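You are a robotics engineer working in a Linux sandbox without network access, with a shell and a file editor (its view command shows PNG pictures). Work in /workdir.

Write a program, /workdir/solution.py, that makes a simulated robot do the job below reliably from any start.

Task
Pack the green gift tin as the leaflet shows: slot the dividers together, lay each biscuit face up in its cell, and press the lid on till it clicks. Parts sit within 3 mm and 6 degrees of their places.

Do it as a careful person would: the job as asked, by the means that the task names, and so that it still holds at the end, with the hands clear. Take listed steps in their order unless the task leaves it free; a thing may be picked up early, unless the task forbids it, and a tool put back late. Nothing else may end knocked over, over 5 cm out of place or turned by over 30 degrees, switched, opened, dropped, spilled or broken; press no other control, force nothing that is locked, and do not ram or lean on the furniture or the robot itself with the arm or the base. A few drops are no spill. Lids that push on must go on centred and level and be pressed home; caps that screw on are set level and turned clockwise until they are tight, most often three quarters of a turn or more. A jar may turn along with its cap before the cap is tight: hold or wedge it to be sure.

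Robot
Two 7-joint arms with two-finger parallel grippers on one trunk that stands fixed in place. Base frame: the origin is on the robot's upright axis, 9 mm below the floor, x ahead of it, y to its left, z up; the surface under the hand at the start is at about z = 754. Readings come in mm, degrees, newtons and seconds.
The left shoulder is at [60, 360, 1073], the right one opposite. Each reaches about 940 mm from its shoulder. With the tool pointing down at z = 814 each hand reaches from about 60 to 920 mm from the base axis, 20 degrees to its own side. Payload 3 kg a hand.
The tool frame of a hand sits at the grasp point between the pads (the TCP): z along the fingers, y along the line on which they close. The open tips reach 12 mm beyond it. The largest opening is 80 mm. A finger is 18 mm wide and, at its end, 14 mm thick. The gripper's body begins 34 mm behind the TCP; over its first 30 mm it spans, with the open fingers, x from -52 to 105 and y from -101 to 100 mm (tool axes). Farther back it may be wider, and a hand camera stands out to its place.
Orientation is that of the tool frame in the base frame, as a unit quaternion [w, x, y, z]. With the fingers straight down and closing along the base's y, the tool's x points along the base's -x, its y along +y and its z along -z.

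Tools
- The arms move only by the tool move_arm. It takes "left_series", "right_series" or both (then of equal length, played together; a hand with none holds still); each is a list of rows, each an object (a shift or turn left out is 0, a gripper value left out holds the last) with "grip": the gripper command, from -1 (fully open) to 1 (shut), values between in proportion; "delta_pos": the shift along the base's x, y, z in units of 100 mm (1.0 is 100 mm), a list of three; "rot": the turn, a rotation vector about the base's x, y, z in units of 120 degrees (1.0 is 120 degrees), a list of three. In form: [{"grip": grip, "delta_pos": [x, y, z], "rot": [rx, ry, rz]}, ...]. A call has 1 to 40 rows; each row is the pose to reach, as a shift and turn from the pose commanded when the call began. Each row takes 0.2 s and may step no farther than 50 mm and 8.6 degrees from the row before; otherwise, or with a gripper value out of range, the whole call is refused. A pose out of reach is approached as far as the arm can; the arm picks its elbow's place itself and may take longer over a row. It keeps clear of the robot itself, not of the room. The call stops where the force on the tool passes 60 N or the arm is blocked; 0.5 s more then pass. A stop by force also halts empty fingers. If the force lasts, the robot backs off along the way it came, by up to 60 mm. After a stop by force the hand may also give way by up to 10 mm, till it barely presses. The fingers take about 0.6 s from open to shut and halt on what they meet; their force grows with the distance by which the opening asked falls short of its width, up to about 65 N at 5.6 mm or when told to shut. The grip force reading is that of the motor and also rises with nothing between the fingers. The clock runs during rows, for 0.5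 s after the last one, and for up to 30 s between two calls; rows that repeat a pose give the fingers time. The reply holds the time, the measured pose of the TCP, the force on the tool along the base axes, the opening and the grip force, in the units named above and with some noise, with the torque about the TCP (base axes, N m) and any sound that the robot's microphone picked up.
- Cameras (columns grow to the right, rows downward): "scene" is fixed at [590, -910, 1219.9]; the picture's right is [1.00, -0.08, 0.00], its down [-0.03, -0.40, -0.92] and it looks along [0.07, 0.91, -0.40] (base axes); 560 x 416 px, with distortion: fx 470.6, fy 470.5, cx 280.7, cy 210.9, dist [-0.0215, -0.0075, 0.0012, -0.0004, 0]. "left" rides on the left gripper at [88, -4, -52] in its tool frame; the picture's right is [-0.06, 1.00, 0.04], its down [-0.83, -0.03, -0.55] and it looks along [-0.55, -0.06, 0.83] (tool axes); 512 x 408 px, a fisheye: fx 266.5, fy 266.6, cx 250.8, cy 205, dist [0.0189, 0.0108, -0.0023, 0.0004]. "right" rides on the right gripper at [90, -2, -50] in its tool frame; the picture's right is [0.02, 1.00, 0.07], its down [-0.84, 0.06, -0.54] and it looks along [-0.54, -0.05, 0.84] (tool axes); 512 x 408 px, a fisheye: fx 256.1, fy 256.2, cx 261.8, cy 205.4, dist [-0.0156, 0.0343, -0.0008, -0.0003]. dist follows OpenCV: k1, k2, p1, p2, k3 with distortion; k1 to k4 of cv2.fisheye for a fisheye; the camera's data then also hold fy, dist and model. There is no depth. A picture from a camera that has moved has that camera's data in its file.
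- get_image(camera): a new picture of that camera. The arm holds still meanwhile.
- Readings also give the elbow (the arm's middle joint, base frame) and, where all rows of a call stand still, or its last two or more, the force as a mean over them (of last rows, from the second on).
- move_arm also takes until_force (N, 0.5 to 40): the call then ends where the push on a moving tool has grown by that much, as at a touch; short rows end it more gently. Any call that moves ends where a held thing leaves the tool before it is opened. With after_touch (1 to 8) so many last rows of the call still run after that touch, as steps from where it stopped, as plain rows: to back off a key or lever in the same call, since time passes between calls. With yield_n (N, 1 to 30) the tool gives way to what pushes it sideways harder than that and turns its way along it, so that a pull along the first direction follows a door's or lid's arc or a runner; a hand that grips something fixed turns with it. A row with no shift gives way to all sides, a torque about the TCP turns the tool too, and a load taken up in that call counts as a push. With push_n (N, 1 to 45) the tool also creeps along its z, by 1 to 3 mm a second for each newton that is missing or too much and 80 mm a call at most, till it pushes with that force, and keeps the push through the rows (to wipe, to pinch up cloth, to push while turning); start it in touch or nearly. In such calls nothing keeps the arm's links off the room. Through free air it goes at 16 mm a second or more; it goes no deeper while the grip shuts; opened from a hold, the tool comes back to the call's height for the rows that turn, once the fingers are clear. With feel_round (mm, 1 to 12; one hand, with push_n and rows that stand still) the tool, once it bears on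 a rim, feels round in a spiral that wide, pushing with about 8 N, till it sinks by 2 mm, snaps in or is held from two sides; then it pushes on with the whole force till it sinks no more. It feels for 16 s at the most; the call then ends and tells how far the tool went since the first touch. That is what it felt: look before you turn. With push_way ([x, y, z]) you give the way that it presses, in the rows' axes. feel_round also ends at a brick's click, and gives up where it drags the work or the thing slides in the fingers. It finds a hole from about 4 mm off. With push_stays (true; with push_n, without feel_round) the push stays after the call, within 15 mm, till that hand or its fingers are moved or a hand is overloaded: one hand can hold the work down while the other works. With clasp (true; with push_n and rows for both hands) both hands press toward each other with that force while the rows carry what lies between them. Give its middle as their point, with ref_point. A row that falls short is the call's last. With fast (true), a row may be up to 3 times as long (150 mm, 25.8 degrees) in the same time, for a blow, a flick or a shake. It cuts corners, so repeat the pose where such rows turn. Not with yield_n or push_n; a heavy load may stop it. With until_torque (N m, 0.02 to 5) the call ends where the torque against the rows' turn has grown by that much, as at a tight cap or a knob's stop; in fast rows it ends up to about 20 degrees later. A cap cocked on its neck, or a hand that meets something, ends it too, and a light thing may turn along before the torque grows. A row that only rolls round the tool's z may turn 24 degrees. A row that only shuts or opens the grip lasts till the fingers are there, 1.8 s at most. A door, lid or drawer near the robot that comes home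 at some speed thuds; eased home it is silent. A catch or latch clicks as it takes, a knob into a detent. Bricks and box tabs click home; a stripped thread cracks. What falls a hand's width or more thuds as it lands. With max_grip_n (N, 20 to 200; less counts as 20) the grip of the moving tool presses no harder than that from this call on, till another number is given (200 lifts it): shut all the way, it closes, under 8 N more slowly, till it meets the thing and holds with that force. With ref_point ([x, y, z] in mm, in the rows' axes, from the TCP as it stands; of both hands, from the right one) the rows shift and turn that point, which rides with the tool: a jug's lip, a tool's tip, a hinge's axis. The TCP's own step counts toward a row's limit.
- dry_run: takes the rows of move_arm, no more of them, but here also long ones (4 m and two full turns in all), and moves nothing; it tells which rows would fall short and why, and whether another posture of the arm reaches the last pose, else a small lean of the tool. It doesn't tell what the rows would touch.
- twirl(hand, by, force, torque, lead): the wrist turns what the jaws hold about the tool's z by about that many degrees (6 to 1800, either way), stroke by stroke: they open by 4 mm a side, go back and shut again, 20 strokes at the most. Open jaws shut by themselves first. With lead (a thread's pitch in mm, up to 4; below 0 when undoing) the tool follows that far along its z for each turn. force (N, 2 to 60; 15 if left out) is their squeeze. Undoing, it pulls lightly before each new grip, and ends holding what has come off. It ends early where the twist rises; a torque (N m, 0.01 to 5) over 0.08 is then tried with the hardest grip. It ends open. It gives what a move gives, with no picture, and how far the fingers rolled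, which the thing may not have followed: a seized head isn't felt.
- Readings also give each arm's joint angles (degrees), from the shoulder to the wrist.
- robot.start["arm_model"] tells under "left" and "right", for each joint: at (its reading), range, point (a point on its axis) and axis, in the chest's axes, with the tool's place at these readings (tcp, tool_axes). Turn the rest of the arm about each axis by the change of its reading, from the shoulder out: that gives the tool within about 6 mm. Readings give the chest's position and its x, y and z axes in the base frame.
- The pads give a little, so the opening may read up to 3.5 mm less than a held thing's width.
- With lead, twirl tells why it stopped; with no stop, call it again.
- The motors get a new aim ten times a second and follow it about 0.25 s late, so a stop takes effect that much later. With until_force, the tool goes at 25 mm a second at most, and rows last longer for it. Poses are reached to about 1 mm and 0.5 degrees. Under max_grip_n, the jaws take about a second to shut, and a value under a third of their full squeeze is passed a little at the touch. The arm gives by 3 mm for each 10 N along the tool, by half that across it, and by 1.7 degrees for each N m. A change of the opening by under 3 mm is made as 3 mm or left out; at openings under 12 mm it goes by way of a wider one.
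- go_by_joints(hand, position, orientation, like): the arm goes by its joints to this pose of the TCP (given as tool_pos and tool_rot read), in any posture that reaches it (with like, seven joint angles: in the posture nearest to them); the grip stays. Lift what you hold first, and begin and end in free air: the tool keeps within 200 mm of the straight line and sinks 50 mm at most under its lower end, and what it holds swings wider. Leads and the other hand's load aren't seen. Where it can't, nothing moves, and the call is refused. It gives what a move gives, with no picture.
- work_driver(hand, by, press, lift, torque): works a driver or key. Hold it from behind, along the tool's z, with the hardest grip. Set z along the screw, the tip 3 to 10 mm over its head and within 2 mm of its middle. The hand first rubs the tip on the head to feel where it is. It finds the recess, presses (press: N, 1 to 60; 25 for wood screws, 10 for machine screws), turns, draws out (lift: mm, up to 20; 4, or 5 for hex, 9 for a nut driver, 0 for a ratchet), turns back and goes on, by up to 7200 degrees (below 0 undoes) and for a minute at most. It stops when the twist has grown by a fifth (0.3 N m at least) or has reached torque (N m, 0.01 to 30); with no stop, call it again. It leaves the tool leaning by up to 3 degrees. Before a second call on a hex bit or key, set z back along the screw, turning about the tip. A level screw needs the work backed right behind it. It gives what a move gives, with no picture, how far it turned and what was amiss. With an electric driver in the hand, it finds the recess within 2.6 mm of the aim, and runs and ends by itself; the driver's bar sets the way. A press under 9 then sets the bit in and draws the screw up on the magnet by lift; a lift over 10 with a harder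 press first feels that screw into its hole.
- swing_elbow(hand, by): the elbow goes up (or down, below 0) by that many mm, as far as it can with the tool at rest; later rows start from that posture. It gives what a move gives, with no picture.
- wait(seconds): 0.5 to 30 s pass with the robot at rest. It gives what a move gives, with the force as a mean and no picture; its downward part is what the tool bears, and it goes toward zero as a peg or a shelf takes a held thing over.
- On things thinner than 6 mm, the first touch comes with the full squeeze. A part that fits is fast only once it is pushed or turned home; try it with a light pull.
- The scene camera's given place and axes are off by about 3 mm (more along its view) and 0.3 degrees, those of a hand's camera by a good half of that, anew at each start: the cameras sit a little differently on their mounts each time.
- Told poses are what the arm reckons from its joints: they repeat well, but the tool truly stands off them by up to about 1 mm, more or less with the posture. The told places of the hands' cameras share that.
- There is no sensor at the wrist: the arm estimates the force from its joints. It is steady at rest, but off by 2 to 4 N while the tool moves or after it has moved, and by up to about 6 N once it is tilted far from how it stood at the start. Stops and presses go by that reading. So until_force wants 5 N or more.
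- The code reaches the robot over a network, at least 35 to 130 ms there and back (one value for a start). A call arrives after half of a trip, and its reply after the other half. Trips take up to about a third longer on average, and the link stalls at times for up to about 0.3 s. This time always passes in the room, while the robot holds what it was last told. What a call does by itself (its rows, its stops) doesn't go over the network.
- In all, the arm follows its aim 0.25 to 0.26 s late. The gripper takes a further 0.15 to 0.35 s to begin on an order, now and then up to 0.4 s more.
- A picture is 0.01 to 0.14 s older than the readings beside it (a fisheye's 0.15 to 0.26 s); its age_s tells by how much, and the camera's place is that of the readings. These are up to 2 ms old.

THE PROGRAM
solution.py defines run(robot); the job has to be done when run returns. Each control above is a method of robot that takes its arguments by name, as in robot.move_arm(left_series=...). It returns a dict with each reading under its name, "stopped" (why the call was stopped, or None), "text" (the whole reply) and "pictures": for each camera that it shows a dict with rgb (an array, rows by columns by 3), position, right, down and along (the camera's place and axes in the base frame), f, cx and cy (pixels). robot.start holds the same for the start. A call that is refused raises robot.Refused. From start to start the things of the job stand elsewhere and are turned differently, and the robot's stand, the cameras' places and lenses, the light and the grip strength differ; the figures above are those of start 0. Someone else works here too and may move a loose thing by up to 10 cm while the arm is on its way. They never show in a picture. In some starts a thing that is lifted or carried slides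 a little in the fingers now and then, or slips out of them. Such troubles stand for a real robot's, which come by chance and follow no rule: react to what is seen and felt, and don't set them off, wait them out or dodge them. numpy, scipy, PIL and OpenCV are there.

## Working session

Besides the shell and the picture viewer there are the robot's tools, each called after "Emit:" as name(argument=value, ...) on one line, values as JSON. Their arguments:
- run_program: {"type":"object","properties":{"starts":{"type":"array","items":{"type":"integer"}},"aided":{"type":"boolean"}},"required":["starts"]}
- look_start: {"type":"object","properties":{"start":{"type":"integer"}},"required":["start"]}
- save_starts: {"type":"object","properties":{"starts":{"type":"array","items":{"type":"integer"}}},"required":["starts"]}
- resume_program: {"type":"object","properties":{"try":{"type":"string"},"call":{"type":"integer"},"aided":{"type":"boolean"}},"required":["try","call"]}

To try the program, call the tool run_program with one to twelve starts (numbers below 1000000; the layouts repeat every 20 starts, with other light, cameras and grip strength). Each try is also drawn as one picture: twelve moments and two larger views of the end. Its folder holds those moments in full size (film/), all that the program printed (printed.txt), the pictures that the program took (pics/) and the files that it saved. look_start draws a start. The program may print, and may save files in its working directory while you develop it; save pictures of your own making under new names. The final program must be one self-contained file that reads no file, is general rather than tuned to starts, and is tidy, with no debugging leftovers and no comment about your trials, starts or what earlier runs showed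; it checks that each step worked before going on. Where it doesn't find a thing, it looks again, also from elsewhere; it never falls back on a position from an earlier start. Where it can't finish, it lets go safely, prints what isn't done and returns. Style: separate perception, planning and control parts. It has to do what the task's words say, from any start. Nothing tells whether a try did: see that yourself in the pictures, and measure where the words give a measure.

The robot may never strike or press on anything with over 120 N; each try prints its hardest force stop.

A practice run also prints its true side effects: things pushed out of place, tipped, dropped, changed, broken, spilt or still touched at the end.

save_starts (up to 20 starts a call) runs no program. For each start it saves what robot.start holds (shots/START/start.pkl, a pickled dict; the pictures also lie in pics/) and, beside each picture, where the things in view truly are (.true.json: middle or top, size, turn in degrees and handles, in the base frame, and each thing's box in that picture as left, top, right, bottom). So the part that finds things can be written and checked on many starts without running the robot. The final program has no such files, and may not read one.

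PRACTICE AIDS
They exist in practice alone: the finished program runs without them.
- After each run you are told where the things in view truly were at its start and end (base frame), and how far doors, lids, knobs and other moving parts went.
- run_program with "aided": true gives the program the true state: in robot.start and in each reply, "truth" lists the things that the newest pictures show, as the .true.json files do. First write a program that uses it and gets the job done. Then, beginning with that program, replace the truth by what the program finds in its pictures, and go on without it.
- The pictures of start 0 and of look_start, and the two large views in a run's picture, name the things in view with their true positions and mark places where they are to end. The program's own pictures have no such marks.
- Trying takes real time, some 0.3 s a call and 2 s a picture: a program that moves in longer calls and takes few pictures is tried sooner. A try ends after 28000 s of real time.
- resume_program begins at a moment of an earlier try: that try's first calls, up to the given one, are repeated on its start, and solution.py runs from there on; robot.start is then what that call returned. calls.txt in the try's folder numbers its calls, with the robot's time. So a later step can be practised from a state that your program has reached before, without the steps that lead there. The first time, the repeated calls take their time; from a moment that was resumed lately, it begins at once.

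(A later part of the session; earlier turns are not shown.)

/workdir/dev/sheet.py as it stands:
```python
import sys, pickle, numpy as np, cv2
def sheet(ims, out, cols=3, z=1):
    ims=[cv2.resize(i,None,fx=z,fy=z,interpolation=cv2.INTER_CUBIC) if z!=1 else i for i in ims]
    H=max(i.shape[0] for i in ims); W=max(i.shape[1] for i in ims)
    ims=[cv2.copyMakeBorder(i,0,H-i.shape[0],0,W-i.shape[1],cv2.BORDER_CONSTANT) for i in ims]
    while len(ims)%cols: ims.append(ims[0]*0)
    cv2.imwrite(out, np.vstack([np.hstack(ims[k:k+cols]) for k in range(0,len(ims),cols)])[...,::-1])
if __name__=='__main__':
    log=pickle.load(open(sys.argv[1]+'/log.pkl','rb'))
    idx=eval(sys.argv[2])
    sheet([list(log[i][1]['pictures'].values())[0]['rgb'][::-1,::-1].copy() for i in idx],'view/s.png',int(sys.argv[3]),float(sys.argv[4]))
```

```bash
cd /workdir && cat src/f_job.py
```

```text
# ---------------------------------------------------------------------------------------------
# The job
# ---------------------------------------------------------------------------------------------

AHEAD, LEFT, RIGHT = (660.0, 30.0), (600.0, 330.0), (640.0, -260.0)
VANTAGES = [AHEAD, LEFT, RIGHT, (720.0, 380.0), (700.0, 200.0), (700.0, -120.0), (700.0, -400.0),
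            (480.0, 380.0), (480.0, 0.0), (480.0, -380.0)]
TRIES = 4


class Packer:
    """Packs the tin step by step, and looks at the table anew after any step that went wrong."""

    def __init__(self, robot):
        self.robot = robot
        self.arms = {side: Arm(robot, side) for side in ("left", "right")}
        self.arm = self.arms["left"]
        self.table, self.scale = ROUGH_TABLE_HEIGHT, 1.0
        self.tin, self.cards, self.biscuits, self.tray_rim, self.in_cells = None, [], [], np.zeros((0, 3)), {}
        self.needs, self.keep_off = [], []
        self.mishap_at, self.clicked = None, False

    def run(self):
        steps = [("find the tin", self.find_tin), ("bring the tin within reach", self.prepare)]
        steps += [(f"slot in divider {number + 1}", partial(self.slot_card, number)) for number in range(4)]
        steps += [(f"lay the {kind} biscuit in cell {cell}", partial(self.lay_biscuit, cell))
                  for cell, kind in CELLS.items()]
        steps += [("set the lid on", self.set_lid_on), ("press the lid home", self.press_lid_home)]
        for number, (name, step) in enumerate(steps):
            if not any(self.attempt(name, step) for _ in range(TRIES)):
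                print("Not done: " + "; ".join(name for name, _ in steps[number:]) + ".")
                return
        print("The tin is packed and its lid has clicked shut.")

    def attempt(self, name, step):
        try:
            step()
            return True
        except Exception as trouble:
            print(f"Could not {name}: {trouble}.")
            self.mishap_at = self.arm.pose.p
            with suppress(Trouble, self.robot.Refused):
                self.let_go()
            return False

    def let_go(self):
        """Set down what the hand holds, if possible where it came from, and lift the hand clear."""
        arm, origin = self.arm, self.arm.taken_from
        if origin:
            if not arm.is_at(origin, 3.0):
                with suppress(Trouble):
                    self.go(origin.raised(25.0))
                arm.lower(arm.aim.raised(origin.p[2] - arm.aim.p[2]))
            arm.release()
        arm.move(arm.aim.raised(max(0.0, self.clear_height + 30.0 - arm.aim.p[2])))

    # Moving and looking. One arm works at a time, while the other rests at its side.

    @property
    def clear_height(self):
        return self.table + TIN_HEIGHT * self.scale + 58.0

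    def go(self, goal, opening=None):
        for other in self.arms.values():
            if other is not self.arm and not other.is_at(other.rest, 10.0):
                other.travel(other.rest, self.clear_height, WIDE_OPEN)
        self.arm.travel(goal, self.clear_height, opening)

    def nearest_arm(self, point):
        return min(self.arms.values(), key=lambda arm: flat_distance(point, arm.reach.shoulder))

    def outward(self, point):
        return bearing(point - self.arm.reach.shoulder)

    def look_at(self, target, distance, yaws=ALL_ROUND, slant=0.0):
        hand = plan_look(self.arm.reach, self.arm.mount.p, target, distance, yaws, slant)
        self.go(hand, None if self.arm.taken_from else WIDE_OPEN)
        return self.arm.look()

    def look_twice(self, arm, target):
        """Two views of target from either side, between which the hand doesn't turn."""
        self.arm, views = arm, []
        hand = plan_look(arm.reach, arm.mount.p, target, 200.0, [self.outward(target)], CLEAR_SLANT)
        for aside in (-110.0, 110.0):
            self.go(arm.reach.drawn_in(hand.along([0.0, aside, 0.0]), 12.0), WIDE_OPEN)
            views.append(arm.look())
        return views

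    def search(self, near):
        """Views of the table from one place after another, beginning near a point."""
        near = at_height(np.clip(near[:2], np.min(VANTAGES, 0), np.max(VANTAGES, 0)), self.table)
        for place in sorted({tuple(near[:2]), *VANTAGES}, key=lambda place: length(near[:2] - place)):
            place = at_height(place, self.table)
            if not self.arm.taken_from:
                self.arm = self.nearest_arm(place)
            yield self.look_at(place, 400.0, [0.0])

    def plan(self, *task):
        return plan_carry({side: arm.reach for side, arm in self.arms.items()}, self.arm.side, *task)

    def choose(self, carry):
        require(np.isfinite(carry.cost), "no arm reaches it")
        self.arm = self.arms[carry.side]
        return carry

    def take(self, hand, thickness, force=200):
        self.arm.move(hand.raised(self.arm.aim.p[2] - hand.p[2]))
        require(self.arm.lower(hand), "the fingers met something on their way down")
        self.arm.clamp(thickness, force)

    # The tin.

    def find_tin(self):
        spot = partial(spot_tin, z=self.table + TIN_HEIGHT, scales=np.arange(0.86, 1.15, 0.04))
        for glimpses in filter(None, map(spot, self.search(AHEAD))):
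            views = [self.look_at(glimpses[0].pose.p, 280.0)]
            sightings = spot(views[0])
            if not sightings:
                continue
            middle = sightings[0].pose.p
            views += [self.look_at(middle, 170.0, [self.outward(middle) + veer], 27.0) for veer in (-80.0, 80.0, 0.0)]
            fit = measure_tin(views, sightings)
            if fit:
                arms = sorted(self.arms.values(), key=lambda arm: arm is not self.arm)
                fit = gauge_tin(views, [self.look_twice(arm, fit.pose.p) for arm in arms], fit)
                self.tin, self.scale = Pose(fit.pose.p, about_z(wrap(fit.pose.yaw, 90.0))), fit.scale
                self.table, self.mishap_at = self.tin.p[2] - TIN_HEIGHT * self.scale, None
                return
        raise Trouble("it is nowhere to be seen")

    def tin_is_in(self, view):
        """Update the tin's place from a view. False if it isn't seen about where it was."""
        level = Pose(at_height(self.tin.p, self.table + TIN_HEIGHT * self.scale), self.tin.R)
        fit = track_tin(view, level, self.scale)
        if fit:
            self.tin = fit.pose
        return bool(fit)

    def view_tin(self):
        """A view of the whole tin from above, wherever it stands now."""
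        others = self.search(self.tin.p)
        while not self.tin_is_in(view := self.look_at(self.tin.p, 230.0)):
            sightings = next(filter(None, (spot_tin(other, self.tin.p[2], [self.scale]) for other in others)), None)
            pose = require(sightings, "the tin is nowhere to be seen")[0].pose
            self.tin = Pose(pose.p, about_z(wrap(pose.yaw, 90.0, self.tin.yaw)))
        return view

    def prepare(self):
        self.find_biscuits(RIGHT)
        self.cards = require(next(self.card_sightings(LEFT), None), "no dividers are to be seen")
        rack, tray = self.cards[0].p, np.mean([biscuit.pose.p for biscuit in self.biscuits], 0)
        self.needs = [(self.nearest_arm(rack).reach, 42.0), (self.nearest_arm(tray).reach, 0.0)]
        self.keep_off = [(card.along([end * CARD_HALF * self.scale, 0, 0]).p, 45.0)
                         for card in self.cards[:4] for end in (1, -1)]
        self.keep_off += [(biscuit.pose.p, 65.0) for biscuit in self.biscuits]
        self.take_stock()
        self.pull_tin_in()

    def take_stock(self):
        """After a mishap, find the tin anew and forget where the loose parts were. Gives the mishap's place."""
        place = self.mishap_at
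        if place is not None:
            self.cards, self.biscuits = [], []
            self.inspect_cells()
            self.pull_tin_in()
        self.mishap_at = None
        return place

    def pull_tin_in(self):
        """Slide the tin nearer by its wall, if an arm could not work over all of it."""
        if all(reach.slack(hand_pose(self.tin.p, 0.0)) > slack - 10.0 for reach, slack in self.needs):
            return
        shift = plan_pull(self.tin, self.scale, self.needs, self.keep_off)
        facing = wrap(0.0, 90.0, bearing(shift) - self.tin.yaw) - 90.0

        def wall():
            return self.tin.spun(facing).along([0.0, TIN_HALF * self.scale, 0.0])

        carry = self.choose(self.plan(wall(), wall().moved(shift), 360.0, edge_grasps(10.0)))
        self.view_tin()
        self.go((wall() * carry.grasp).raised(22.0), 24.0)
        self.take(wall() * carry.grasp, TIN_WALL, 30)
        self.arm.taken_from = None
        try:
            self.arm.move(self.arm.aim.moved(shift), step=10.0)
        finally:
            self.arm.open_to(24.0)
        self.tin = self.tin.moved(shift)
        self.view_tin()

    # The dividers.

    def card_sightings(self, near):
        for view in self.search(near):
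            cards = [card for card in spot_cards(view, self.table + RACK_TOP * self.scale, self.scale)
                     if outside_square(card.p, self.tin, TIN_HALF * self.scale) > 35.0]
            if cards:
                yield cards[:6]

    def beside(self, card):
        return self.look_at(card.p, 165.0, [wrap(card.yaw + 90.0, 180.0, self.outward(card.p))], 27.0)

    def find_card(self, slots_up):
        """A card in the rack that stands the right way up."""
        sightings = self.card_sightings(LEFT)
        while True:
            for guess in sorted(self.cards[:4], key=lambda card: card.p[0]) + self.cards[4:]:
                self.arm = self.nearest_arm(guess.p)
                view = self.beside(guess)
                fit = fit_whole_card(view, guess, self.scale)
                if fit and has_slots_up(view, fit.pose, self.scale) == slots_up:
                    self.cards = [card for card in self.cards if card is not guess]
                    return fit.pose
            self.cards = require(next(sightings, None), "none is to be seen standing the right way up")

    def card_over_seat(self, number):
        """The card that stands in or over a seat, or None."""
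        seat = card_seat(self.tin, self.scale, number)
        top = self.look_at(seat.p, 165.0, [wrap(seat.yaw, 180.0, self.outward(seat.p))], CLEAR_SLANT)
        side = self.beside(seat)
        require(self.tin_is_in(side), "the tin has moved")
        return measure_card(top, side, card_seat(self.tin, self.scale, number), self.scale)

    def is_seated(self, card, number):
        ends = self.scale * CARD_HALF * np.array([[1.0, 0, 0], [-1.0, 0, 0]])
        seat = card_seat(self.tin, self.scale, number)
        return card and np.abs((seat.inverse() * card).apply(ends)[:, 1:]).max() < TOLERANCE

    def slot_card(self, number):
        card = None if self.take_stock() is None else self.card_over_seat(number)
        if self.is_seated(card, number):
            return
        card = card or self.find_card(slots_up=number < 2)
        carry = self.choose(self.plan(card, card_seat(self.tin, self.scale, number), 180.0, edge_grasps(15.0)))
        self.go((card * carry.grasp).raised(28.0), 18.0)
        fit = require(fit_card(self.arm.look(), card, self.scale, [0, 3, 0, 0, 0, 2, 0], 5.0), "it has moved")
        self.take(fit.pose * carry.grasp, CARD_THICKNESS)
        self.arm.move(self.arm.aim.raised(20.0), step=8.0)
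        self.insert_card(number, carry)
        self.arm.release()
        require(self.is_seated(self.card_over_seat(number), number), "it doesn't sit right")

    def insert_card(self, number, carry):
        entry = (TIN_HEIGHT - TIN_FLOOR) * self.scale

        def line(offset=(0.0, 0.0)):
            return card_seat(self.tin, self.scale, number).spun(carry.spin).along([*offset, 0.0]) * carry.grasp

        def limit(height):
            return 8.0 if height > entry - 4.0 else 14.0 if height < 1.0 else 22.0

        for offset in ((0.0, 0.0), (0.0, 1.5), (0.0, -1.5), (2.5, 0.0), (-2.5, 0.0)):
            self.go(line().raised(entry + 18.0))
            if not self.tin_is_in(self.arm.look()):
                self.view_tin()
                self.go(line().raised(entry + 18.0))
            self.arm.move(line(offset).raised(entry + 8.0))
            require(self.arm.is_at(line(offset).raised(entry + 8.0), 1.5), "the hand can't get over its seat")
            if self.arm.press(line(offset), limit, 3.5) < 7.0:
                return
        raise Trouble("it jams")

    # The biscuits.

    def find_biscuits(self, near):
        """Search until all the biscuits that are not yet in cells are known."""
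        self.biscuits, rims = [], []
        for view in self.search(near):
            self.arm.move(self.arm.reach.drawn_in(self.arm.aim.moved(self.arm.reach.shoulder * [0, -0.22, 0]), 10.0))
            for biscuit in spot_biscuits([view, self.arm.look()], self.table, self.scale):
                top = biscuit.pose.p
                in_tin = outside_square(top, self.tin, TIN_HALF * self.scale) < 0 and top[2] < self.tin.p[2] - 12.0
                in_reach = self.nearest_arm(top).reach.slack(hand_pose(top, 0.0)) > -85.0
                if in_reach and not in_tin and all(flat_distance(top, other.pose.p) > 15.0 for other in self.biscuits):
                    self.biscuits.append(biscuit)
            if self.biscuits:
                rims.append(spot_tray_rim(view, self.biscuits, self.table, self.scale))
            if len(self.biscuits) + len(self.in_cells) >= len(CELLS):
                break
        require(self.biscuits, "no biscuit is to be seen lying face up")
        self.tray_rim = np.vstack(rims)

    def inspect_cells(self):
        view = self.view_tin()
        found = {cell: biscuit_at(view, biscuit_seat(self.tin, self.scale, cell), self.scale, 14.0) for cell in CELLS}
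        self.in_cells = {cell: biscuit for cell, biscuit in found.items() if biscuit}

    def lay_biscuit(self, cell):
        mishap = self.take_stock()
        if cell not in self.in_cells:
            if not any(biscuit.kind == CELLS[cell] for biscuit in self.biscuits):
                self.find_biscuits(RIGHT if mishap is None else mishap)
            self.deliver_biscuit(*self.fetch_biscuit(cell), cell)
            self.inspect_cells()
        self.centre_biscuit(cell)

    def fetch_biscuit(self, cell):
        """Pick up the handiest biscuit for a cell. Gives it as it lies in the hand's frame, and its carry."""
        width, kind = 2 * BISCUIT_RADIUS * self.scale, CELLS[cell]
        spacing, pinch = HOLDS[kind]
        seat, options = biscuit_seat(self.tin, self.scale, cell), grasps(11.0 * self.scale, np.arange(0, 360, spacing))

        def plan(biscuit):
            face = biscuit.pose.levelled()
            neighbours = [other.pose.p for other in self.biscuits if other is not biscuit]
            rim = self.tray_rim[flat_distance(self.tray_rim, biscuit.pose.p) < 55.0]
            costs = crowding(face * options, width + 9.0, neighbours, rim, self.tin, self.scale)
            on_tin = outside_square(biscuit.pose.p, self.tin, TIN_HALF * self.scale) < width / 2
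            return biscuit, self.plan(face, seat, SYMMETRY[kind], options, costs - 1e3 * on_tin)

        plans = require([plan(biscuit) for biscuit in self.biscuits if biscuit.kind == kind], "none lies face up")
        guess, carry = min(plans, key=lambda pair: pair[1].cost)
        biscuit = self.approach_biscuit(guess, self.choose(carry).grasp, width + 9.0)
        arm, face = self.arm, biscuit.pose.levelled()
        detours = length(rotvec_of((face * options).R @ arm.aim.R.T))
        carry = self.choose(plan_carry({arm.side: arm.reach}, arm.side, face, seat, SYMMETRY[kind], options, detours))
        hand = biscuit.lie * carry.grasp
        arm.move(hand.raised(18.0))
        if not arm.lower(hand):
            require(arm.pose.p[2] < hand.p[2] + 6.0, "the fingers met something on their way down")
            arm.move(arm.pose.raised(0.7))
        arm.cradle(width - pinch)
        self.biscuits = [other for other in self.biscuits if other is not guess]
        return Biscuit(kind, arm.pose.inverse() * biscuit.lie), carry

    def approach_biscuit(self, guess, grasp, opening):
        """Come down over a biscuit, and measure it from two views on the way."""
        hand = guess.pose.levelled() * grasp
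        self.go(hand.raised(130.0), opening)
        above = self.arm.look()
        self.arm.move(hand.raised(32.0))
        biscuit = find_biscuit([self.arm.look(), above], guess.lie, self.scale, 4.0)
        require(biscuit and biscuit.kind == guess.kind, "it has moved")
        return biscuit

    def deliver_biscuit(self, held, carry, cell):
        """Lower a biscuit into its cell as far as the fingers can go, and let go of it."""
        def release_pose(hand, face):
            goal = delivering(hand, face, biscuit_seat(self.tin, self.scale, cell).spun(carry.spin))
            return goal.raised(self.tin.p[2] + 3.0 - lowest_tip(goal, self.arm.opening))

        self.go(release_pose(carry.grasp, carry.grasp * held.pose).raised(40.0))
        view = self.arm.look()
        face = carry.grasp * track_held_biscuit(view, held, self.scale)
        if not self.tin_is_in(view):
            self.view_tin()
            self.go(release_pose(carry.grasp, face).raised(40.0))
        goal = release_pose(carry.grasp, face)
        self.arm.move(goal.raised(10.0))
        require(self.arm.lower(goal), "something is in the way over the cell")
        self.arm.release()

    def centre_biscuit(self, cell):
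        """Check the biscuit in a cell, and slide it to its seat under the fingertips if it is off."""
        for nudges in range(5):
            biscuit = self.in_cells.get(cell)
            require(biscuit and biscuit.kind == CELLS[cell], "it doesn't lie face up in its cell")
            shift, spin = misplacement(biscuit, biscuit_seat(self.tin, self.scale, cell))
            if max(length(shift) / TOLERANCE, abs(spin) / TURN_TOLERANCE) < 0.7 + 0.05 * nudges:
                return
            face, touches = biscuit.pose.levelled(), grasps(0.0)
            hand = face * self.choose(self.plan(face, face, 360.0, touches, 2.0 * touches.lean)).grasp
            self.go(hand.raised(45.0), 16.0 * self.scale)
            self.arm.move(hand.raised(4.5), step=10.0)
            self.arm.rub(shift, spin)
            self.inspect_cells()
        raise Trouble("it lies off the middle of its cell")

    # The lid.

    def view_lid(self, guess):
        views = [self.look_at(guess.p, 220.0, [self.outward(guess.p) + veer], 25.0) for veer in (-45.0, 45.0)]
        return fit_lid(views, guess, self.scale, 10.0)

    def find_lid(self, near):
        for view in self.search(near):
            rough = spot_lid(view, self.table + 2 * LID_SKIRT * self.scale, self.scale)
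            fit = rough and self.view_lid(rough.pose)
            if fit:
                return fit.pose
        raise Trouble("it is nowhere to be seen")

    def set_lid_on(self):
        mishap = self.take_stock()
        lid = self.find_lid(LEFT if mishap is None else mishap)
        carry = self.choose(self.plan(lid, self.tin, 90.0, grasps(14.0 - KNOB_HEIGHT * self.scale)))
        self.inspect_cells()
        for cell in CELLS:
            self.centre_biscuit(cell)
        self.choose(carry)
        self.go((lid * carry.grasp).raised(45.0), 50.0)
        fit = fit_lid([self.arm.look()], lid, self.scale, 4.0)
        require(fit and length(fit.pose.p - lid.p) < 6.0, "it has moved")
        self.take(fit.pose * carry.grasp, 2 * KNOB_RADIUS * self.scale)
        seat = self.tin.raised(LID_SEAT * self.scale).spun(carry.spin)
        self.go((seat * carry.grasp).raised(30.0))
        view = self.arm.look()
        held = fit_lid([view], view.hand * carry.grasp.inverse(), self.scale, 8.0)
        line = seat * require(held, "it has shifted in the fingers").pose.inverse() * view.hand
        self.arm.move(line.raised(LID_SKIRT + 6.0))
        height = self.arm.press(line, lambda height: 8.0 if height > 7.5 else LID_FORCE, 3.5, CLICK)
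        require(height < 7.5, "it doesn't go over the rim")
        self.clicked = CLICK in self.arm.heard
        self.arm.release()

    def press_lid_home(self):
        """Press with shut fingers, first on the knob and then round it, until the lid has clicked and lies level."""
        seat = self.tin.raised(LID_SEAT * self.scale)
        for spot in [KNOB_HEIGHT * UP, *(80.0 * heading(np.arange(45.0, 360.0, 90.0)))]:
            lid = require(self.view_lid(seat), "it isn't to be seen on the tin").pose
            if self.clicked and lid.lean < 1.2 and lid.p[2] < seat.p[2] + TOLERANCE:
                return
            place = lid.along(self.scale * spot).levelled()
            hand = place * self.choose(self.plan(place, place, 360.0, grasps(0.0))).grasp
            self.go(hand.raised(8.0), 0.0)
            self.arm.press(hand, lambda height: LID_FORCE, 3.5, CLICK)
            self.clicked |= CLICK in self.arm.heard
        raise Trouble("it doesn't click shut")


def run(robot):
    Packer(robot).run()
```

```bash
cd /workdir && cat src/c_reach.py src/d_plan.py src/e_arm.py; cat dev/rec.py
```

```text
# ---------------------------------------------------------------------------------------------
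# Planning
# ---------------------------------------------------------------------------------------------

class Reach:
    """What an arm can reach and how it gives under load, from the robot's own arm model."""

    def __init__(self, start, side):
        model = start["arm_model"][side]
        shoulder, elbow, wrist = np.array(model["point"])[[1, 3, 5]]
        hand = np.array(model["tcp"]) - wrist
        along = hand @ model["axis"][6]
        self.shoulder = np.array(start["chest position"]) + shoulder
        self.span = length(elbow - shoulder) + length(wrist - elbow)
        self.hand_length, self.hand_offset = abs(along), np.sqrt(hand @ hand - along ** 2)
        low, high = sorted(-np.sign(along) * np.array(model["range"][6]))
        self.twist_middle, self.twist_range = (low + high) / 2, (high - low) / 2

    def slack(self, pose):
        """How far the arm is from being fully stretched."""
        along = pose.R[..., :, 2]
        flange = pose.p - self.hand_length * along - self.shoulder
        axial = np.sum(flange * along, -1)
        radial = np.sqrt(np.maximum(np.sum(flange ** 2, -1) - axial ** 2, 0.0))
        return self.span - np.hypot(axial, radial - self.hand_offset)

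    def twist(self, pose):
        """The wrist's turn from the posture with the camera on the shoulder's side."""
        home = np.einsum("...i,...ij->...j", self.shoulder - pose.p, pose.R)
        return wrap(bearing(home), around=self.twist_middle)

    def yaw(self, pose):
        """The hand's yaw, counted the way round that the wrist can go."""
        return wrap(pose.yaw, around=self.twist(pose) + bearing(pose.p - self.shoulder))

    def cost(self, pose):
        """0 for a comfortable pose, more near the arm's limits, infinite beyond them."""
        slack, twist = self.slack(pose), self.twist(pose)
        spare = self.twist_range - np.abs(twist - self.twist_middle)
        cost = (np.maximum(0.0, 25.0 - slack) ** 2 / 25.0 + np.maximum(0.0, 30.0 - spare) / 3.0
                + np.abs(twist) / 60.0)
        return np.where((slack > 2.0) & (spare > 10.0), cost, np.inf)

    def drawn_in(self, pose, slack):
        """The pose, shifted toward the shoulder as far as it takes to leave that much slack."""
        for _ in range(6):
            lack = slack - self.slack(pose)
            if lack > 0:
                pose = pose.moved(lack * heading(bearing(self.shoulder - pose.p)))
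        return pose

    def give(self, pose):
        """Shift and turn of the tool for each mm that an upward force lifts it off its aim."""
        arm = pose.p - self.shoulder
        outward, radius = heading(bearing(arm)), length(arm[:2])
        return UP - 0.65 * arm[2] / radius * outward, np.degrees(1.1 / radius) * np.cross(outward, UP)

    def path(self, start, goal, step):
        """Poses from start to goal, at most step apart, that ease in and out and stay in reach."""
        spin = self.yaw(goal) - self.yaw(start)
        swing = rotvec_of(about_z(-spin) @ goal.R @ start.R.T)
        slack = min(self.slack(start), self.slack(goal), 15.0) - 1.0
        count = int(np.ceil(1.3 * max(length(goal.p - start.p) / step, (abs(spin) + length(swing)) / 8.0, 0.1)))
        while True:
            shares = np.arange(1, count + 1) / count
            shares -= 0.3 * np.sin(2 * np.pi * shares) / (2 * np.pi)
            poses = [self.drawn_in(Pose(start.p + t * (goal.p - start.p),
                                        about_z(t * spin) @ turn(t * swing) @ start.R), slack) for t in shares]
            if length(np.diff([start.p] + [pose.p for pose in poses], axis=0)).max() < 48.0:
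                return poses
            count += 2


ALL_ROUND = np.arange(0.0, 360.0, 6.0)


def card_seat(tin, scale, number):
    """Cards 0 and 1 stand along the tin with their slots up, cards 2 and 3 across them."""
    place = [0.0, CELL_PITCH * (number % 2 - 0.5), TIN_FLOOR + CARD_HEIGHT - TIN_HEIGHT]
    return tin.spun(-90.0 * (number // 2)).along(scale * np.array(place))


def biscuit_seat(tin, scale, cell):
    return tin.along(scale * np.array([*CELL_PITCH * np.array(cell), TIN_FLOOR + BISCUIT_HEIGHT - TIN_HEIGHT]))


def misplacement(biscuit, seat):
    """The shift and the turn that would bring a biscuit to its seat."""
    return at_height(seat.p - biscuit.pose.p, 0.0), wrap(seat.yaw - biscuit.pose.yaw, SYMMETRY[biscuit.kind])


def plan_look(reach, camera, target, distance, yaws, slant):
    """A hand pose that sees target from a distance, slant degrees off straight down, or more if reach demands."""
    yaw, extra = (grid.ravel() for grid in np.meshgrid(yaws, np.arange(0.0, 38.0 - slant, 4.0)))
    axes = hand_pose(target, yaw, slant + extra - CLEAR_SLANT).R
    hands = Pose(target - axes @ (camera + distance * CLEAR_SIGHT), axes)
    costs = np.minimum(reach.cost(hands) + extra / 4.0, 1000.0 - reach.slack(hands) + 5 * np.abs(reach.twist(hands)))
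    return reach.drawn_in(hands[costs.argmin()], 10.0)


def grasps(depth, yaws=ALL_ROUND, tilts=(0.0, -10.0, 10.0, -18.0, 18.0, -25.0, -30.0)):
    """Hand poses in a part's frame whose fingertips reach that deep under its origin."""
    yaw, tilt = (grid.ravel() for grid in np.meshgrid(yaws, tilts))
    rise = 0.8 * FINGER_HALF_WIDTH * np.abs(np.sin(np.radians(tilt))) - depth
    return hand_pose(rise[:, None] * UP, yaw, tilt)


def edge_grasps(depth):
    return grasps(depth, (0.0, 180.0), (0.0, -8.0, 8.0, -16.0, 16.0))


@dataclass
class Carry:
    """A way to bring a part to its seat: the arm, its grasp, and how the part is turned on the seat."""
    cost: float
    side: str
    grasp: Pose
    spin: float


def plan_carry(reaches, side_at_work, part, seat, symmetry, options, costs=0.0):
    """The easiest carry with one of the grasps in options; its cost is infinite if there is none."""
    carries = []
    for side, reach in reaches.items():
        fetching = (part * options).raised(20.0)
        so_far = costs + 2.0 * (side != side_at_work) + options.lean / 3.0 + reach.cost(fetching)
        for spin in np.arange(0.0, 360.0, symmetry):
            placing = (seat.spun(spin) * options).raised(30.0)
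            total = so_far + reach.cost(placing) + np.abs(reach.yaw(placing) - reach.yaw(fetching)) / 100.0
            carries.append(Carry(total.min(), side, options[total.argmin()], spin))
    return min(carries, key=lambda carry: carry.cost)


def crowding(hands, opening, neighbours, tray_rim, tin, scale):
    """For each hand pose, a cost for coming near other biscuits, the tray's rim or the tin."""
    fingers = [[x, side * (opening / 2 + y), TIP] for x in (-FINGER_HALF_WIDTH, 0.0, FINGER_HALF_WIDTH)
               for y in (0.0, FINGER_THICKNESS / 2, FINGER_THICKNESS) for side in (1, -1)]
    points = hands.apply(np.vstack([fingers, GRIPPER_BODY]))
    gaps = [np.maximum(outside_square(points, tin, (TIN_HALF + 2) * scale), points[..., 2] - tin.p[2])]
    gaps += [np.maximum(flat_distance(points, top) - BISCUIT_RADIUS * scale, points[..., 2] - top[2])
             for top in neighbours]
    to_rim = flat_distance(points[:, :len(fingers), None], tray_rim).min((1, 2), initial=np.inf)
    return np.maximum(0.0, 7.0 - np.min(gaps, (0, 2))) ** 2 / 2 + np.clip(7.0 - to_rim, 0.0, 3.0) * 2


def delivering(hand, held, goal):
    """The hand, turned about the upright and shifted so that what it holds lies at goal."""
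    axes = about_z(goal.yaw - held.yaw) @ hand.R
    return Pose(goal.p - axes @ (hand.inverse() * held).p, axes)


def lowest_tip(hand, opening):
    corners = [[x * FINGER_HALF_WIDTH, y * (opening / 2 + FINGER_THICKNESS), TIP] for x in (1, -1) for y in (1, -1)]
    return hand.apply(corners)[:, 2].min()


def plan_pull(tin, scale, needs, keep_off):
    """The shortest shift of the tin that gives each (reach, slack) of needs and clears each (point, gap)."""
    shifts = np.multiply.outer(np.arange(0.0, 170.0, 5.0), heading(np.arange(150.0, 211.0, 5.0))).reshape(-1, 3)
    costs = length(shifts) - shifts[:, 0]
    for reach, slack in needs:
        costs += 10.0 * np.maximum(0.0, slack - reach.slack(hand_pose(tin.p + shifts, 0.0)))
    intrusions = [gap - outside_square(point - share * shifts, tin, TIN_HALF * scale)
                  for point, gap in keep_off for share in (0.25, 0.5, 0.75, 1.0)]
    return shifts[np.argmin(costs + 3.0 * np.max(intrusions, 0, initial=0.0))]


# ---------------------------------------------------------------------------------------------
# Control
# ---------------------------------------------------------------------------------------------

class Arm:
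    """One arm with its gripper and camera. Moves are given as poses in the base frame."""

    def __init__(self, robot, side):
        self.robot, self.side, self.reach = robot, side, Reach(robot.start, side)
        self.rest = hand_pose(self.reach.shoulder * [1, 1.15, 1] + [350.0, 0.0, -50.0], 0.0)
        self.heard, self.taken_from = "", None
        self._read(robot.start)
        self.aim = self.pose
        self.mount = self.pose.inverse() * camera_pose(robot.start["pictures"][side])
        self.mount_errors = []

    def _read(self, reply):
        w, x, y, z = reply[self.side + "_tool_rot"]
        self.pose = Pose(np.array(reply[self.side + "_tool_pos"], float), Rotation.from_quat([x, y, z, w]).as_matrix())
        self.joints = reply[self.side + "_joint angles"]
        self.upward_force = reply[self.side + "_wrist_force"][2]
        self.opening, self.squeeze = reply[self.side + "_grip_width"], reply[self.side + "_grasp_force"]
        self.heard += str(reply.get("heard") or "")

    def _send(self, poses, opening=None, **options):
        """One call of move_arm. True if it ended early."""
        grip = {} if opening is None else {"grip": float(np.clip(1 - 2 * opening / WIDE_OPEN, -1, 1))}
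        rows = [{"delta_pos": ((pose.p - self.aim.p) / 100).tolist(),
                 "rot": (rotvec_of(pose.R @ self.aim.R.T) / 120).tolist(), **grip} for pose in poses]
        reply = self.robot.move_arm(**{self.side + "_series": rows}, **options)
        self._read(reply)
        fell_short = bool(reply["stopped"]) or "out of reach" in reply["text"]
        self.aim = self.pose if fell_short else poses[-1]
        if "left the tool" in (reply["stopped"] or ""):
            self.taken_from = None
            raise Trouble("it left the fingers")
        return fell_short

    def _follow(self, goals, step, **options):
        poses = [pose for start, goal in zip([self.aim, *goals], goals) for pose in self.reach.path(start, goal, step)]
        poses.append(poses[-1])
        return not any(self._send(poses[first:first + 40], **options) for first in range(0, len(poses), 40))

    def _straighten(self):
        """Undo the elbow's drift to the side, which would take it toward walls and the shoulder to its stops."""
        if abs(self.joints[2]) > 40.0:
            with suppress(self.robot.Refused):
                self._read(self.robot.swing_elbow(hand=self.side, by=200))
                self.aim = self.pose
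        if abs(self.joints[2]) > 100.0:
            ahead = hand_pose(self.reach.shoulder + [540.0, 0.0, -20.0], 0.0)
            self.move(ahead)
            x, y, z, w = Rotation.from_matrix(ahead.R).as_quat()
            self._read(self.robot.go_by_joints(hand=self.side, position=ahead.p.tolist(), orientation=[w, x, y, z],
                                               like=EASY_POSTURE))
            self.aim = self.pose

    def is_at(self, pose, within):
        return length(pose.p - self.pose.p) < within and length(rotvec_of(pose.R @ self.pose.R.T)) < within

    def move(self, *goals, step=40.0, opening=None):
        arrived = self._follow(goals, step, opening=opening) or self.is_at(goals[-1], 6.0)
        require(arrived, "the arm was stopped on its way")

    def travel(self, goal, clear_height, opening=None):
        """Go to goal through free air, moving sideways only at or above clear_height."""
        if self.aim.p[2] < clear_height - 1.0:
            self.move(self.aim.raised(clear_height - self.aim.p[2]))
        self._straighten()
        self.move(goal.raised(max(0.0, clear_height - goal.p[2])), goal, opening=opening)
        if not self.is_at(goal, 1.2):
            self.aim = self.pose
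            self.move(goal)

    def lower(self, goal):
        """Go gently to goal. False if the hand touched something before it was there."""
        self._follow([goal], 5.0, until_force=8.0)
        return self.is_at(goal, 1.5)

    def press(self, line, limit, step=3.0, sound=None):
        """Push down along the upright through line till a sound, or till the force passes limit(height over line).

        The arm gives sideways as well as upward, so its aim is led off the line to make up for that.
        The hand ends unloaded; the height at which it stopped is returned.
        """
        rest, self.heard = self.upward_force, ""
        shift, spin = self.reach.give(line)
        while True:
            height, sag = self.pose.p[2] - line.p[2], max(0.0, self.pose.p[2] - self.aim.p[2])
            loaded = sag > 1.0
            if height < -14.0 or sag > 45.0 or (sound and sound in self.heard):
                break
            if loaded and self.upward_force - rest > limit(height):
                break
            lead = loaded * (sag + step / 2)
            if self._send([Pose(at_height(line.p - lead * shift, self.aim.p[2] - step), turn(-lead * spin) @ line.R)]):
                break
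        height = self.pose.p[2] - line.p[2]
        self.move(self.pose, step=10.0)
        return height

    def rub(self, shift, spin):
        """Settle lightly on what lies just under the fingertips, then shift and turn them."""
        forces = [self.upward_force]
        while len(forces) < 15 and self.upward_force < np.median(forces) + 2.2:
            self._send([self.aim.raised(-0.6)])
            forces.append(self.upward_force)
        tips = self.aim.along(TIP * UP)
        self.move(Pose(tips.p + shift, about_z(spin) @ tips.R).along(-TIP * UP), step=2.0)

    def open_to(self, opening, force=FULL_GRIP):
        self._send([self.aim] * 3, opening, max_grip_n=force)

    def clamp(self, thickness, force=FULL_GRIP):
        """Shut the fingers on a sturdy thing."""
        self.open_to(0.0, force)
        self.taken_from = self.aim
        require(max(0.3, thickness - 4.0) < self.opening < thickness + 3.0, "the fingers missed it")

    def cradle(self, opening):
        """Hold a brittle thing with the weakest grip, at an opening only a little under its width."""
        self.open_to(opening, WEAKEST_GRIP)
        self.taken_from = self.aim
        require(self.squeeze > 1.5, "the fingers missed it")

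    def release(self):
        self.taken_from = None
        self.open_to(max(14.0, self.opening + 5.0))

    def look(self):
        picture = self.robot.get_image(camera=self.side)["pictures"][self.side]
        if self.opening > WIDE_OPEN - 5.0 and len(self.mount_errors) < 5:
            error = find_mount_error(View(picture, self.mount, self.opening))
            self.mount_errors += [] if error is None else [error]
        return View(picture, self.mount, self.opening, np.median(self.mount_errors or [np.zeros(3)], 0))


# ---- development recorder (not part of the final program)
import pickle as _pickle, sys as _sys, time as _time
_run = run
class _Rec:
    def __init__(s, robot):
        s._r = robot; s.start = robot.start; s.Refused = robot.Refused; s.log = [('start', {}, robot.start, '')]; s.truth = {}
    def __getattr__(s, n):
        f = getattr(s._r, n)
        def call(**kw):
            fr = _sys._getframe(1); names = []
            while fr and fr.f_code.co_name not in ('run', 'attempt'): names.append(fr.f_code.co_name); fr = fr.f_back
            r = f(**kw); s.log.append((n, kw, r, '<'.join(names)))
            if n in ('swing_elbow', 'go_by_joints'): note(n, kw['hand'], [l[2][kw['hand'] + '_joint angles'][:3] for l in s.log if 'time_s' in l[2] and 'left_elbow' in l[2]][-2:])
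            if r.get('stopped') or r.get('heard') or 'out of reach' in r.get('text', ''):
                note('!!', '<'.join(names[1:]), r.get('stopped'), r.get('heard'), [str(r[k])[:120] for k in r if 'reach' in k])
            return r
        return call
NOTES = []
def note(*a):
    NOTES.append('[%d] ' % (len(REC.log) - 1) + ' '.join(str(np.round(x, 2)) if isinstance(x, (float, np.ndarray, np.floating)) else str(x) for x in a))
def _true(name, p):
    c = [t for t in REC.log[-1][2].get('truth') or [] if name in t['name']]
    return min(c, key=lambda t: length(t['centre'] - p)) if c else None
def _after(cls, name):
    def deco(g):
        f = getattr(cls, name)
        def w(self, *a, **k):
            r = f(self, *a, **k); g(self, r, *a, **k); return r
        setattr(cls, name, w)
    return deco
@_after(Packer, 'attempt')
def _(s, r, name, step): note('STEP', name, r, 't', [l[2]['time_s'] for l in REC.log if 'time_s' in l[2]][-1])
@_after(Packer, 'find_tin')
def _(s, r):
    t = _true('green gift', s.tin.p); note('tin', s.tin.p, s.tin.yaw, '%.4f' % s.scale, s.table, t and (t['centre'], t['yaw'], round(t['size'][0] / 194, 3), t['foot_top_z']))
@_after(Packer, 'prepare')
def _(s, r): note('prepared', s.tin.p, s.tin.yaw, len(s.cards), len(s.biscuits), len(s.tray_rim))
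@_after(Packer, 'find_biscuits')
def _(s, r, near): note('biscuits', [(b.kind[0], *np.round(b.pose.p - s.table * UP).astype(int).tolist(), int(b.pose.lean)) for b in s.biscuits])
@_after(Packer, 'is_seated')
def _(s, r, card, n): note('seated', r, card and (card_seat(s.tin, s.scale, n).inverse() * card).apply(np.array([[93., 0, 0], [-93, 0, 0]])).ravel())
@_after(Packer, 'inspect_cells')
def _(s, r):
    o = []
    for c, b in s.in_cells.items():
        d, a = misplacement(b, biscuit_seat(s.tin, s.scale, c)); o.append('%s%.1f/%.0f' % (b.kind[0], length(d), a))
        t, T = _true('biscuit', b.pose.p), _true('green gift', s.tin.p)
        if t and T:
            psi = wrap(T['yaw'], 90, s.tin.yaw); o[-1] += '(%.1f/%.0f)' % (flat_distance(t['centre'], biscuit_seat(Pose(np.array(T['centre']), about_z(psi)), T['size'][0] / 194, c).p), wrap(psi - t['yaw'], SYMMETRY[b.kind]))
    note('cells', *o)
@_after(Packer, 'view_lid')
def _(s, r, g): note('lid', *([r.pose.p - s.tin.p, wrap(r.pose.yaw - s.tin.yaw, 90), r.pose.lean, r.support] if r else [None]))
@_after(Arm, 'press')
def _(s, r, line, *a):
    L = []
    for l in REC.log[-2::-1]:
        if not l[3].startswith('_send<press'): break
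        L.append('%.1f:%.0f' % (l[2][s.side + '_tool_pos'][2] - line.p[2], l[2][s.side + '_wrist_force'][2]))
    note('press', s.pose.p - line.p, *L[::-1])
@_after(Arm, 'cradle')
def _(s, r, w): note('cradle', s.side, 'over ask', s.opening - w, s.squeeze, 'lean', s.pose.lean)
@_after(Arm, 'clamp')
def _(s, r, *a): note('clamp', s.side, s.opening, 'lean', s.pose.lean)
@_after(Arm, 'rub')
def _(s, r, *a): note('RUB', *a)
def run(robot):
    global REC
    REC = _Rec(robot); t = _time.process_time()
    try: _run(REC)
    finally:
        note('cpu', _time.process_time() - t)
        _pickle.dump(REC.log, open('rec.pkl', 'wb'))
        open('notes.txt', 'w').write('\n'.join(NOTES) + '\n')
```

```bash
cd /workdir && cat dev/data.py; cat dev/t10.py; cat dev/ed.py; cat build.sh; ls runs | tr '\n' ' '; du -sh runs; df -h . | tail -1
```

```text
import pickle,glob,sys,os,numpy as np,cv2
sys.path.insert(0,'/workdir/dev')
from sheet import sheet
np.set_printoptions(precision=2,suppress=True,linewidth=200)
for f in sorted(glob.glob('/workdir/src/[a-d]_*.py')): exec(compile(open(f).read(),f,'exec'))
class Shot: pass
def shots(run):
    log=pickle.load(open(f'/workdir/runs/{run}/rec.pkl','rb')); out=[]
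    for i,(n,kw,r,tag) in enumerate(log):
        if 'left_tool_pos' in r: last=r
        for cam,p in (r.get('pictures') or {}).items():
            if cam=='scene': continue
            s=Shot(); s.i=i; s.cam=cam; s.pic=p; s.stack=tag; s.tag=tag.split(':')[-1] if i else 'start'; s.truth=r.get('truth'); s.hand=None; s.opening=80; s.run=run
            if cam!='scene':
                w,x,y,z=last[cam+'_tool_rot']; s.hand=Pose(np.array(last[cam+'_tool_pos'],float),Rotation.from_quat([x,y,z,w]).as_matrix()); s.opening=last[cam+'_grip_width']
            out.append(s)
    for cam in ('left','right'):
        ss=[s for s in out if s.cam==cam]; mount=ss[0].hand.inverse()*camera_pose(ss[0].pic)
        E=[find_mount_error(View(s.pic,mount,opening=s.opening)) for s in ss[:5] if s.opening>75]; E=[e for e in E if e is not None]
        for s in ss: s.mount=mount; s.err=np.median(E,0); s.errs=E
    return out
def V(s): return View(s.pic,s.mount,s.opening,s.err)
def tin_truth(s):
    t=sel(s.truth,'green gift')
    if not t: return None,None
    t=t[0]; sc=t['size'][0]/194; z=(t['centre'][2]+20*sc+t['foot_top_z'][0]+40*sc+t['foot_top_z'][1])/3
    return Pose(at_height(t['centre'],z),about_z(t['yaw'])),sc
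RUNS=[os.path.basename(os.path.dirname(f)) for f in sorted(glob.glob('/workdir/runs/01[23]_*/rec.pkl'))]
def sel(T,n): return [t for t in T if n in t['name']]
def draw(s,v,P,ok=None,z=3,pad=25,gamma=.7,crop=True):
    uv=v.project(P); H,W=v.image.shape[:2]
    ins=(uv>0).all(1)&(uv<[W,H]).all(1)
    lo=np.clip(uv[ins].min(0)-pad,0,None).astype(int) if crop and ins.any() else np.array([0,0]); hi=(uv[ins].max(0)+pad).astype(int) if crop and ins.any() else [W,H]
    im=cv2.resize((255*(s.pic['rgb'][lo[1]:hi[1],lo[0]:hi[0]]/255.)**gamma).astype(np.uint8),None,fx=z,fy=z,interpolation=cv2.INTER_CUBIC)
    for k,u in enumerate(uv):
        if ins[k]: cv2.circle(im,tuple(int(round(c)) for c in (u-lo+.5)*z-.5),1,(0,255,255) if ok is None or ok[k] else (255,0,0),-1)
    return im if s.cam=='scene' else im[::-1,::-1].copy()
exec(open('/workdir/dev/data.py').read())
SC=pickle.load(open('dev/sc.pkl','rb')); import re
ALL=[]
for f in sorted(glob.glob('runs/%s_*/rec.pkl'%sys.argv[1])):
    run=f.split('/')[1]; log=pickle.load(open(f,'rb')); sc=SC[int(run.split('start')[1])%20]; print(run); cr=None
    for i,(n,kw,r,tag) in enumerate(log):
        side='left' if 'left_series' in kw else 'right'
        def hand(r):
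            w,x,y,z=r[side+'_tool_rot']; return Pose(np.array(r[side+'_tool_pos']),Rotation.from_quat([x,y,z,w]).as_matrix())
        def B(r): return min(sel(r['truth'],'biscuit'),key=lambda t:flat_distance(t['centre'],r[side+'_tool_pos']))
        if 'cradle' in tag: cr=r
        if 'release<deliver' in tag:
            r0=log[i-1][2]; h=hand(r0); T=sel(r['truth'],'green gift')[0]; tin=Pose(np.array(T['centre']),about_z(T['yaw']))
            seat=min((biscuit_seat(tin,sc,c).p for c in CELLS),key=lambda p:flat_distance(p,h.p)); F=about_z(h.yaw)
            e0=((B(r0)['centre']-seat)@F)[:2]; e1=((B(r)['centre']-seat)@F)[:2]; h0=hand(cr)
            g0=((B(cr)['centre']-h0.along(TIP*UP).p)@about_z(h0.yaw))[:2]; g1=((B(r0)['centre']-h.along(TIP*UP).p)@F)[:2]
            ALL.append([*g0,*(g1-g0),*(e0-g1),*e0,*(e1-e0),*e1])
            if len(sys.argv)>2: print('  ',side[0],'%4d %3d'%(h.yaw,np.degrees(np.arcsin(h.R[2,0]))),'grip',g0.round(1),'slid',(g1-g0).round(1),'before',e0.round(1),'after',e1.round(1))
print('grip, slid, tips-seat, before, drop, after'); print(np.mean(ALL,0)); print(np.std(ALL,0))
def sub(f,a,b):
    s=open('/workdir/src/'+f).read(); assert s.count(a)==1,(f,a,s.count(a)); open('/workdir/src/'+f,'w').write(s.replace(a,b))
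def between(f,a,z,b):
    s=open('/workdir/src/'+f).read(); i=s.index(a); j=s.index(z,i); open('/workdir/src/'+f,'w').write(s[:i]+b+s[j:])
#!/bin/bash
cd /workdir; cat src/[a-f]_*.py "$@" > solution.py; python3 -c "import solution" && wc -l solution.py
002_start1 003_start0 004_start0 005_start7 007_start6 008_start6 009_start18 009_start6 010_start6 011_start6 012_start100 012_start101 012_start102 012_start103 012_start104 012_start105 012_start107 012_start108 012_start109 012_start110 013_start111 013_start112 013_start113 013_start114 013_start115 013_start116 013_start117 013_start119 014_start203 014_start204 015_start112 015_start204 016_start112 017_start101 017_start112 017_start204 017_start6 018_start102 018_start107 018_start112 018_start116 018_start204 018_start6 019_start102 019_start107 019_start112 019_start6 020_start200 020_start205 020_start210 020_start212 021_start109 021_start112 021_start116 021_start200 021_start212 022_start212 022_start6 023_start102 023_start107 023_start109 023_start112 023_start209 023_start212 023_start301 023_start312 023_start314 024_start200 024_start205 024_start212 024_start217 024_start218 024_start219 025_start112 026_start112 027_start112 028_start112 028_start119 028_start217 029_start112 029_start217 030_start112 030_start217 031_start102 031_start112 031_start200 031_start212 031_start217 032_start109 032_start112 032_start200 032_start212 032_start217 032_start314 033_start109 033_start112 033_start217 034_start109 035_start109 035_start112 036_start109 036_start112 037_start109 037_start112 037_start217 038_start109 038_start112 039_start109 039_start112 039_start200 039_start203 039_start204 039_start212 039_start217 039_start218 039_start219 039_start314 040_start205 041_start212 042_start109 042_start112 042_start204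 042_start205 042_start217 042_start219 4.2G	runs
/dev/vda        252G  6.4G   75G   8% /
```

```bash
cd /workdir && grep -n "biscuits\|Could\|False" runs/042_start205/notes.txt runs/042_start217/notes.txt | cut -c1-420; cat runs/042_start205/printed.txt | cut -c1-200
```

```text
runs/042_start205/notes.txt:3:[24] biscuits [('c', 650, -522, 17, 0), ('c', 790, -334, 19, 1), ('c', 677, -334, 19, 1), ('c', 582, -416, 19, 0), ('r', 575, -494, 18, 2), ('r', 748, -443, 19, 1), ('a', 617, -350, 18, 2), ('a', 667, -447, 19, 1), ('a', 760, -512, 19, 0)]
runs/042_start205/notes.txt:51:[326] biscuits [('r', 575, -495, 17, 2), ('r', 749, -444, 17, 0)]
runs/042_start205/notes.txt:52:[327] STEP lay the apricot biscuit in cell (-1, 0) False t 495.9
runs/042_start205/notes.txt:54:[333] biscuits [('r', 575, -497, 15, 2), ('r', 750, -446, 14, 0)]
runs/042_start205/notes.txt:55:[334] STEP lay the apricot biscuit in cell (-1, 0) False t 509.6
runs/042_start205/notes.txt:57:[354] biscuits [('r', 750, -447, 14, 1), ('c', 663, 48, 30, 1), ('r', 574, -492, 21, 1)]
runs/042_start205/notes.txt:58:[355] STEP lay the apricot biscuit in cell (-1, 0) False t 560.2
runs/042_start205/notes.txt:60:[361] biscuits [('r', 574, -498, 13, 2), ('r', 750, -447, 12, 0)]
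runs/042_start205/notes.txt:61:[362] STEP lay the apricot biscuit in cell (-1, 0) False t 573.9
runs/042_start217/notes.txt:3:[24] biscuits [('c', 707, -109, 15, 0), ('c', 712, -197, 15, 0), ('r', 526, -37, 19, 5), ('c', 636, -240, 15, 8), ('a', 703, -42, 15, 1), ('a', 613, -139, 15, 2), ('r', 539, -220, 15, 1), ('a', 627, -65, 15, 2), ('c', 525, -125, 17, 0)]
runs/042_start217/notes.txt:55:[327] biscuits [('r', 527, -38, 20, 5), ('r', 540, -221, 17, 0)]
runs/042_start217/notes.txt:56:[328] STEP lay the apricot biscuit in cell (-1, 0) False t 479.7
runs/042_start217/notes.txt:58:[334] biscuits [('r', 527, -39, 21, 1), ('a', 541, -221, 20, 2), ('c', 738, 196, 33, 16)]
runs/042_start217/notes.txt:61:[343] STEP lay the apricot biscuit in cell (-1, 0) False t 509.9
runs/042_start217/notes.txt:63:[393] biscuits [('r', 527, -37, 18, 8), ('c', 738, 200, 30, 13)]
runs/042_start217/notes.txt:64:[394] STEP lay the apricot biscuit in cell (-1, 0) False t 627.1
runs/042_start217/notes.txt:66:[441] biscuits [('r', 527, -41, 15, 2)]
runs/042_start217/notes.txt:67:[442] STEP lay the apricot biscuit in cell (-1, 0) False t 726.5
Could not lay the apricot biscuit in cell (-1, 0): none lies face up.
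Could not lay the apricot biscuit in cell (-1, 0): none lies face up.
Could not lay the apricot biscuit in cell (-1, 0): none lies face up.
Could not lay the apricot biscuit in cell (-1, 0): none lies face up.
Not done: lay the apricot biscuit in cell (-1, 0); lay the raspberry biscuit in cell (0, 0); set the lid on; press the lid home.
```

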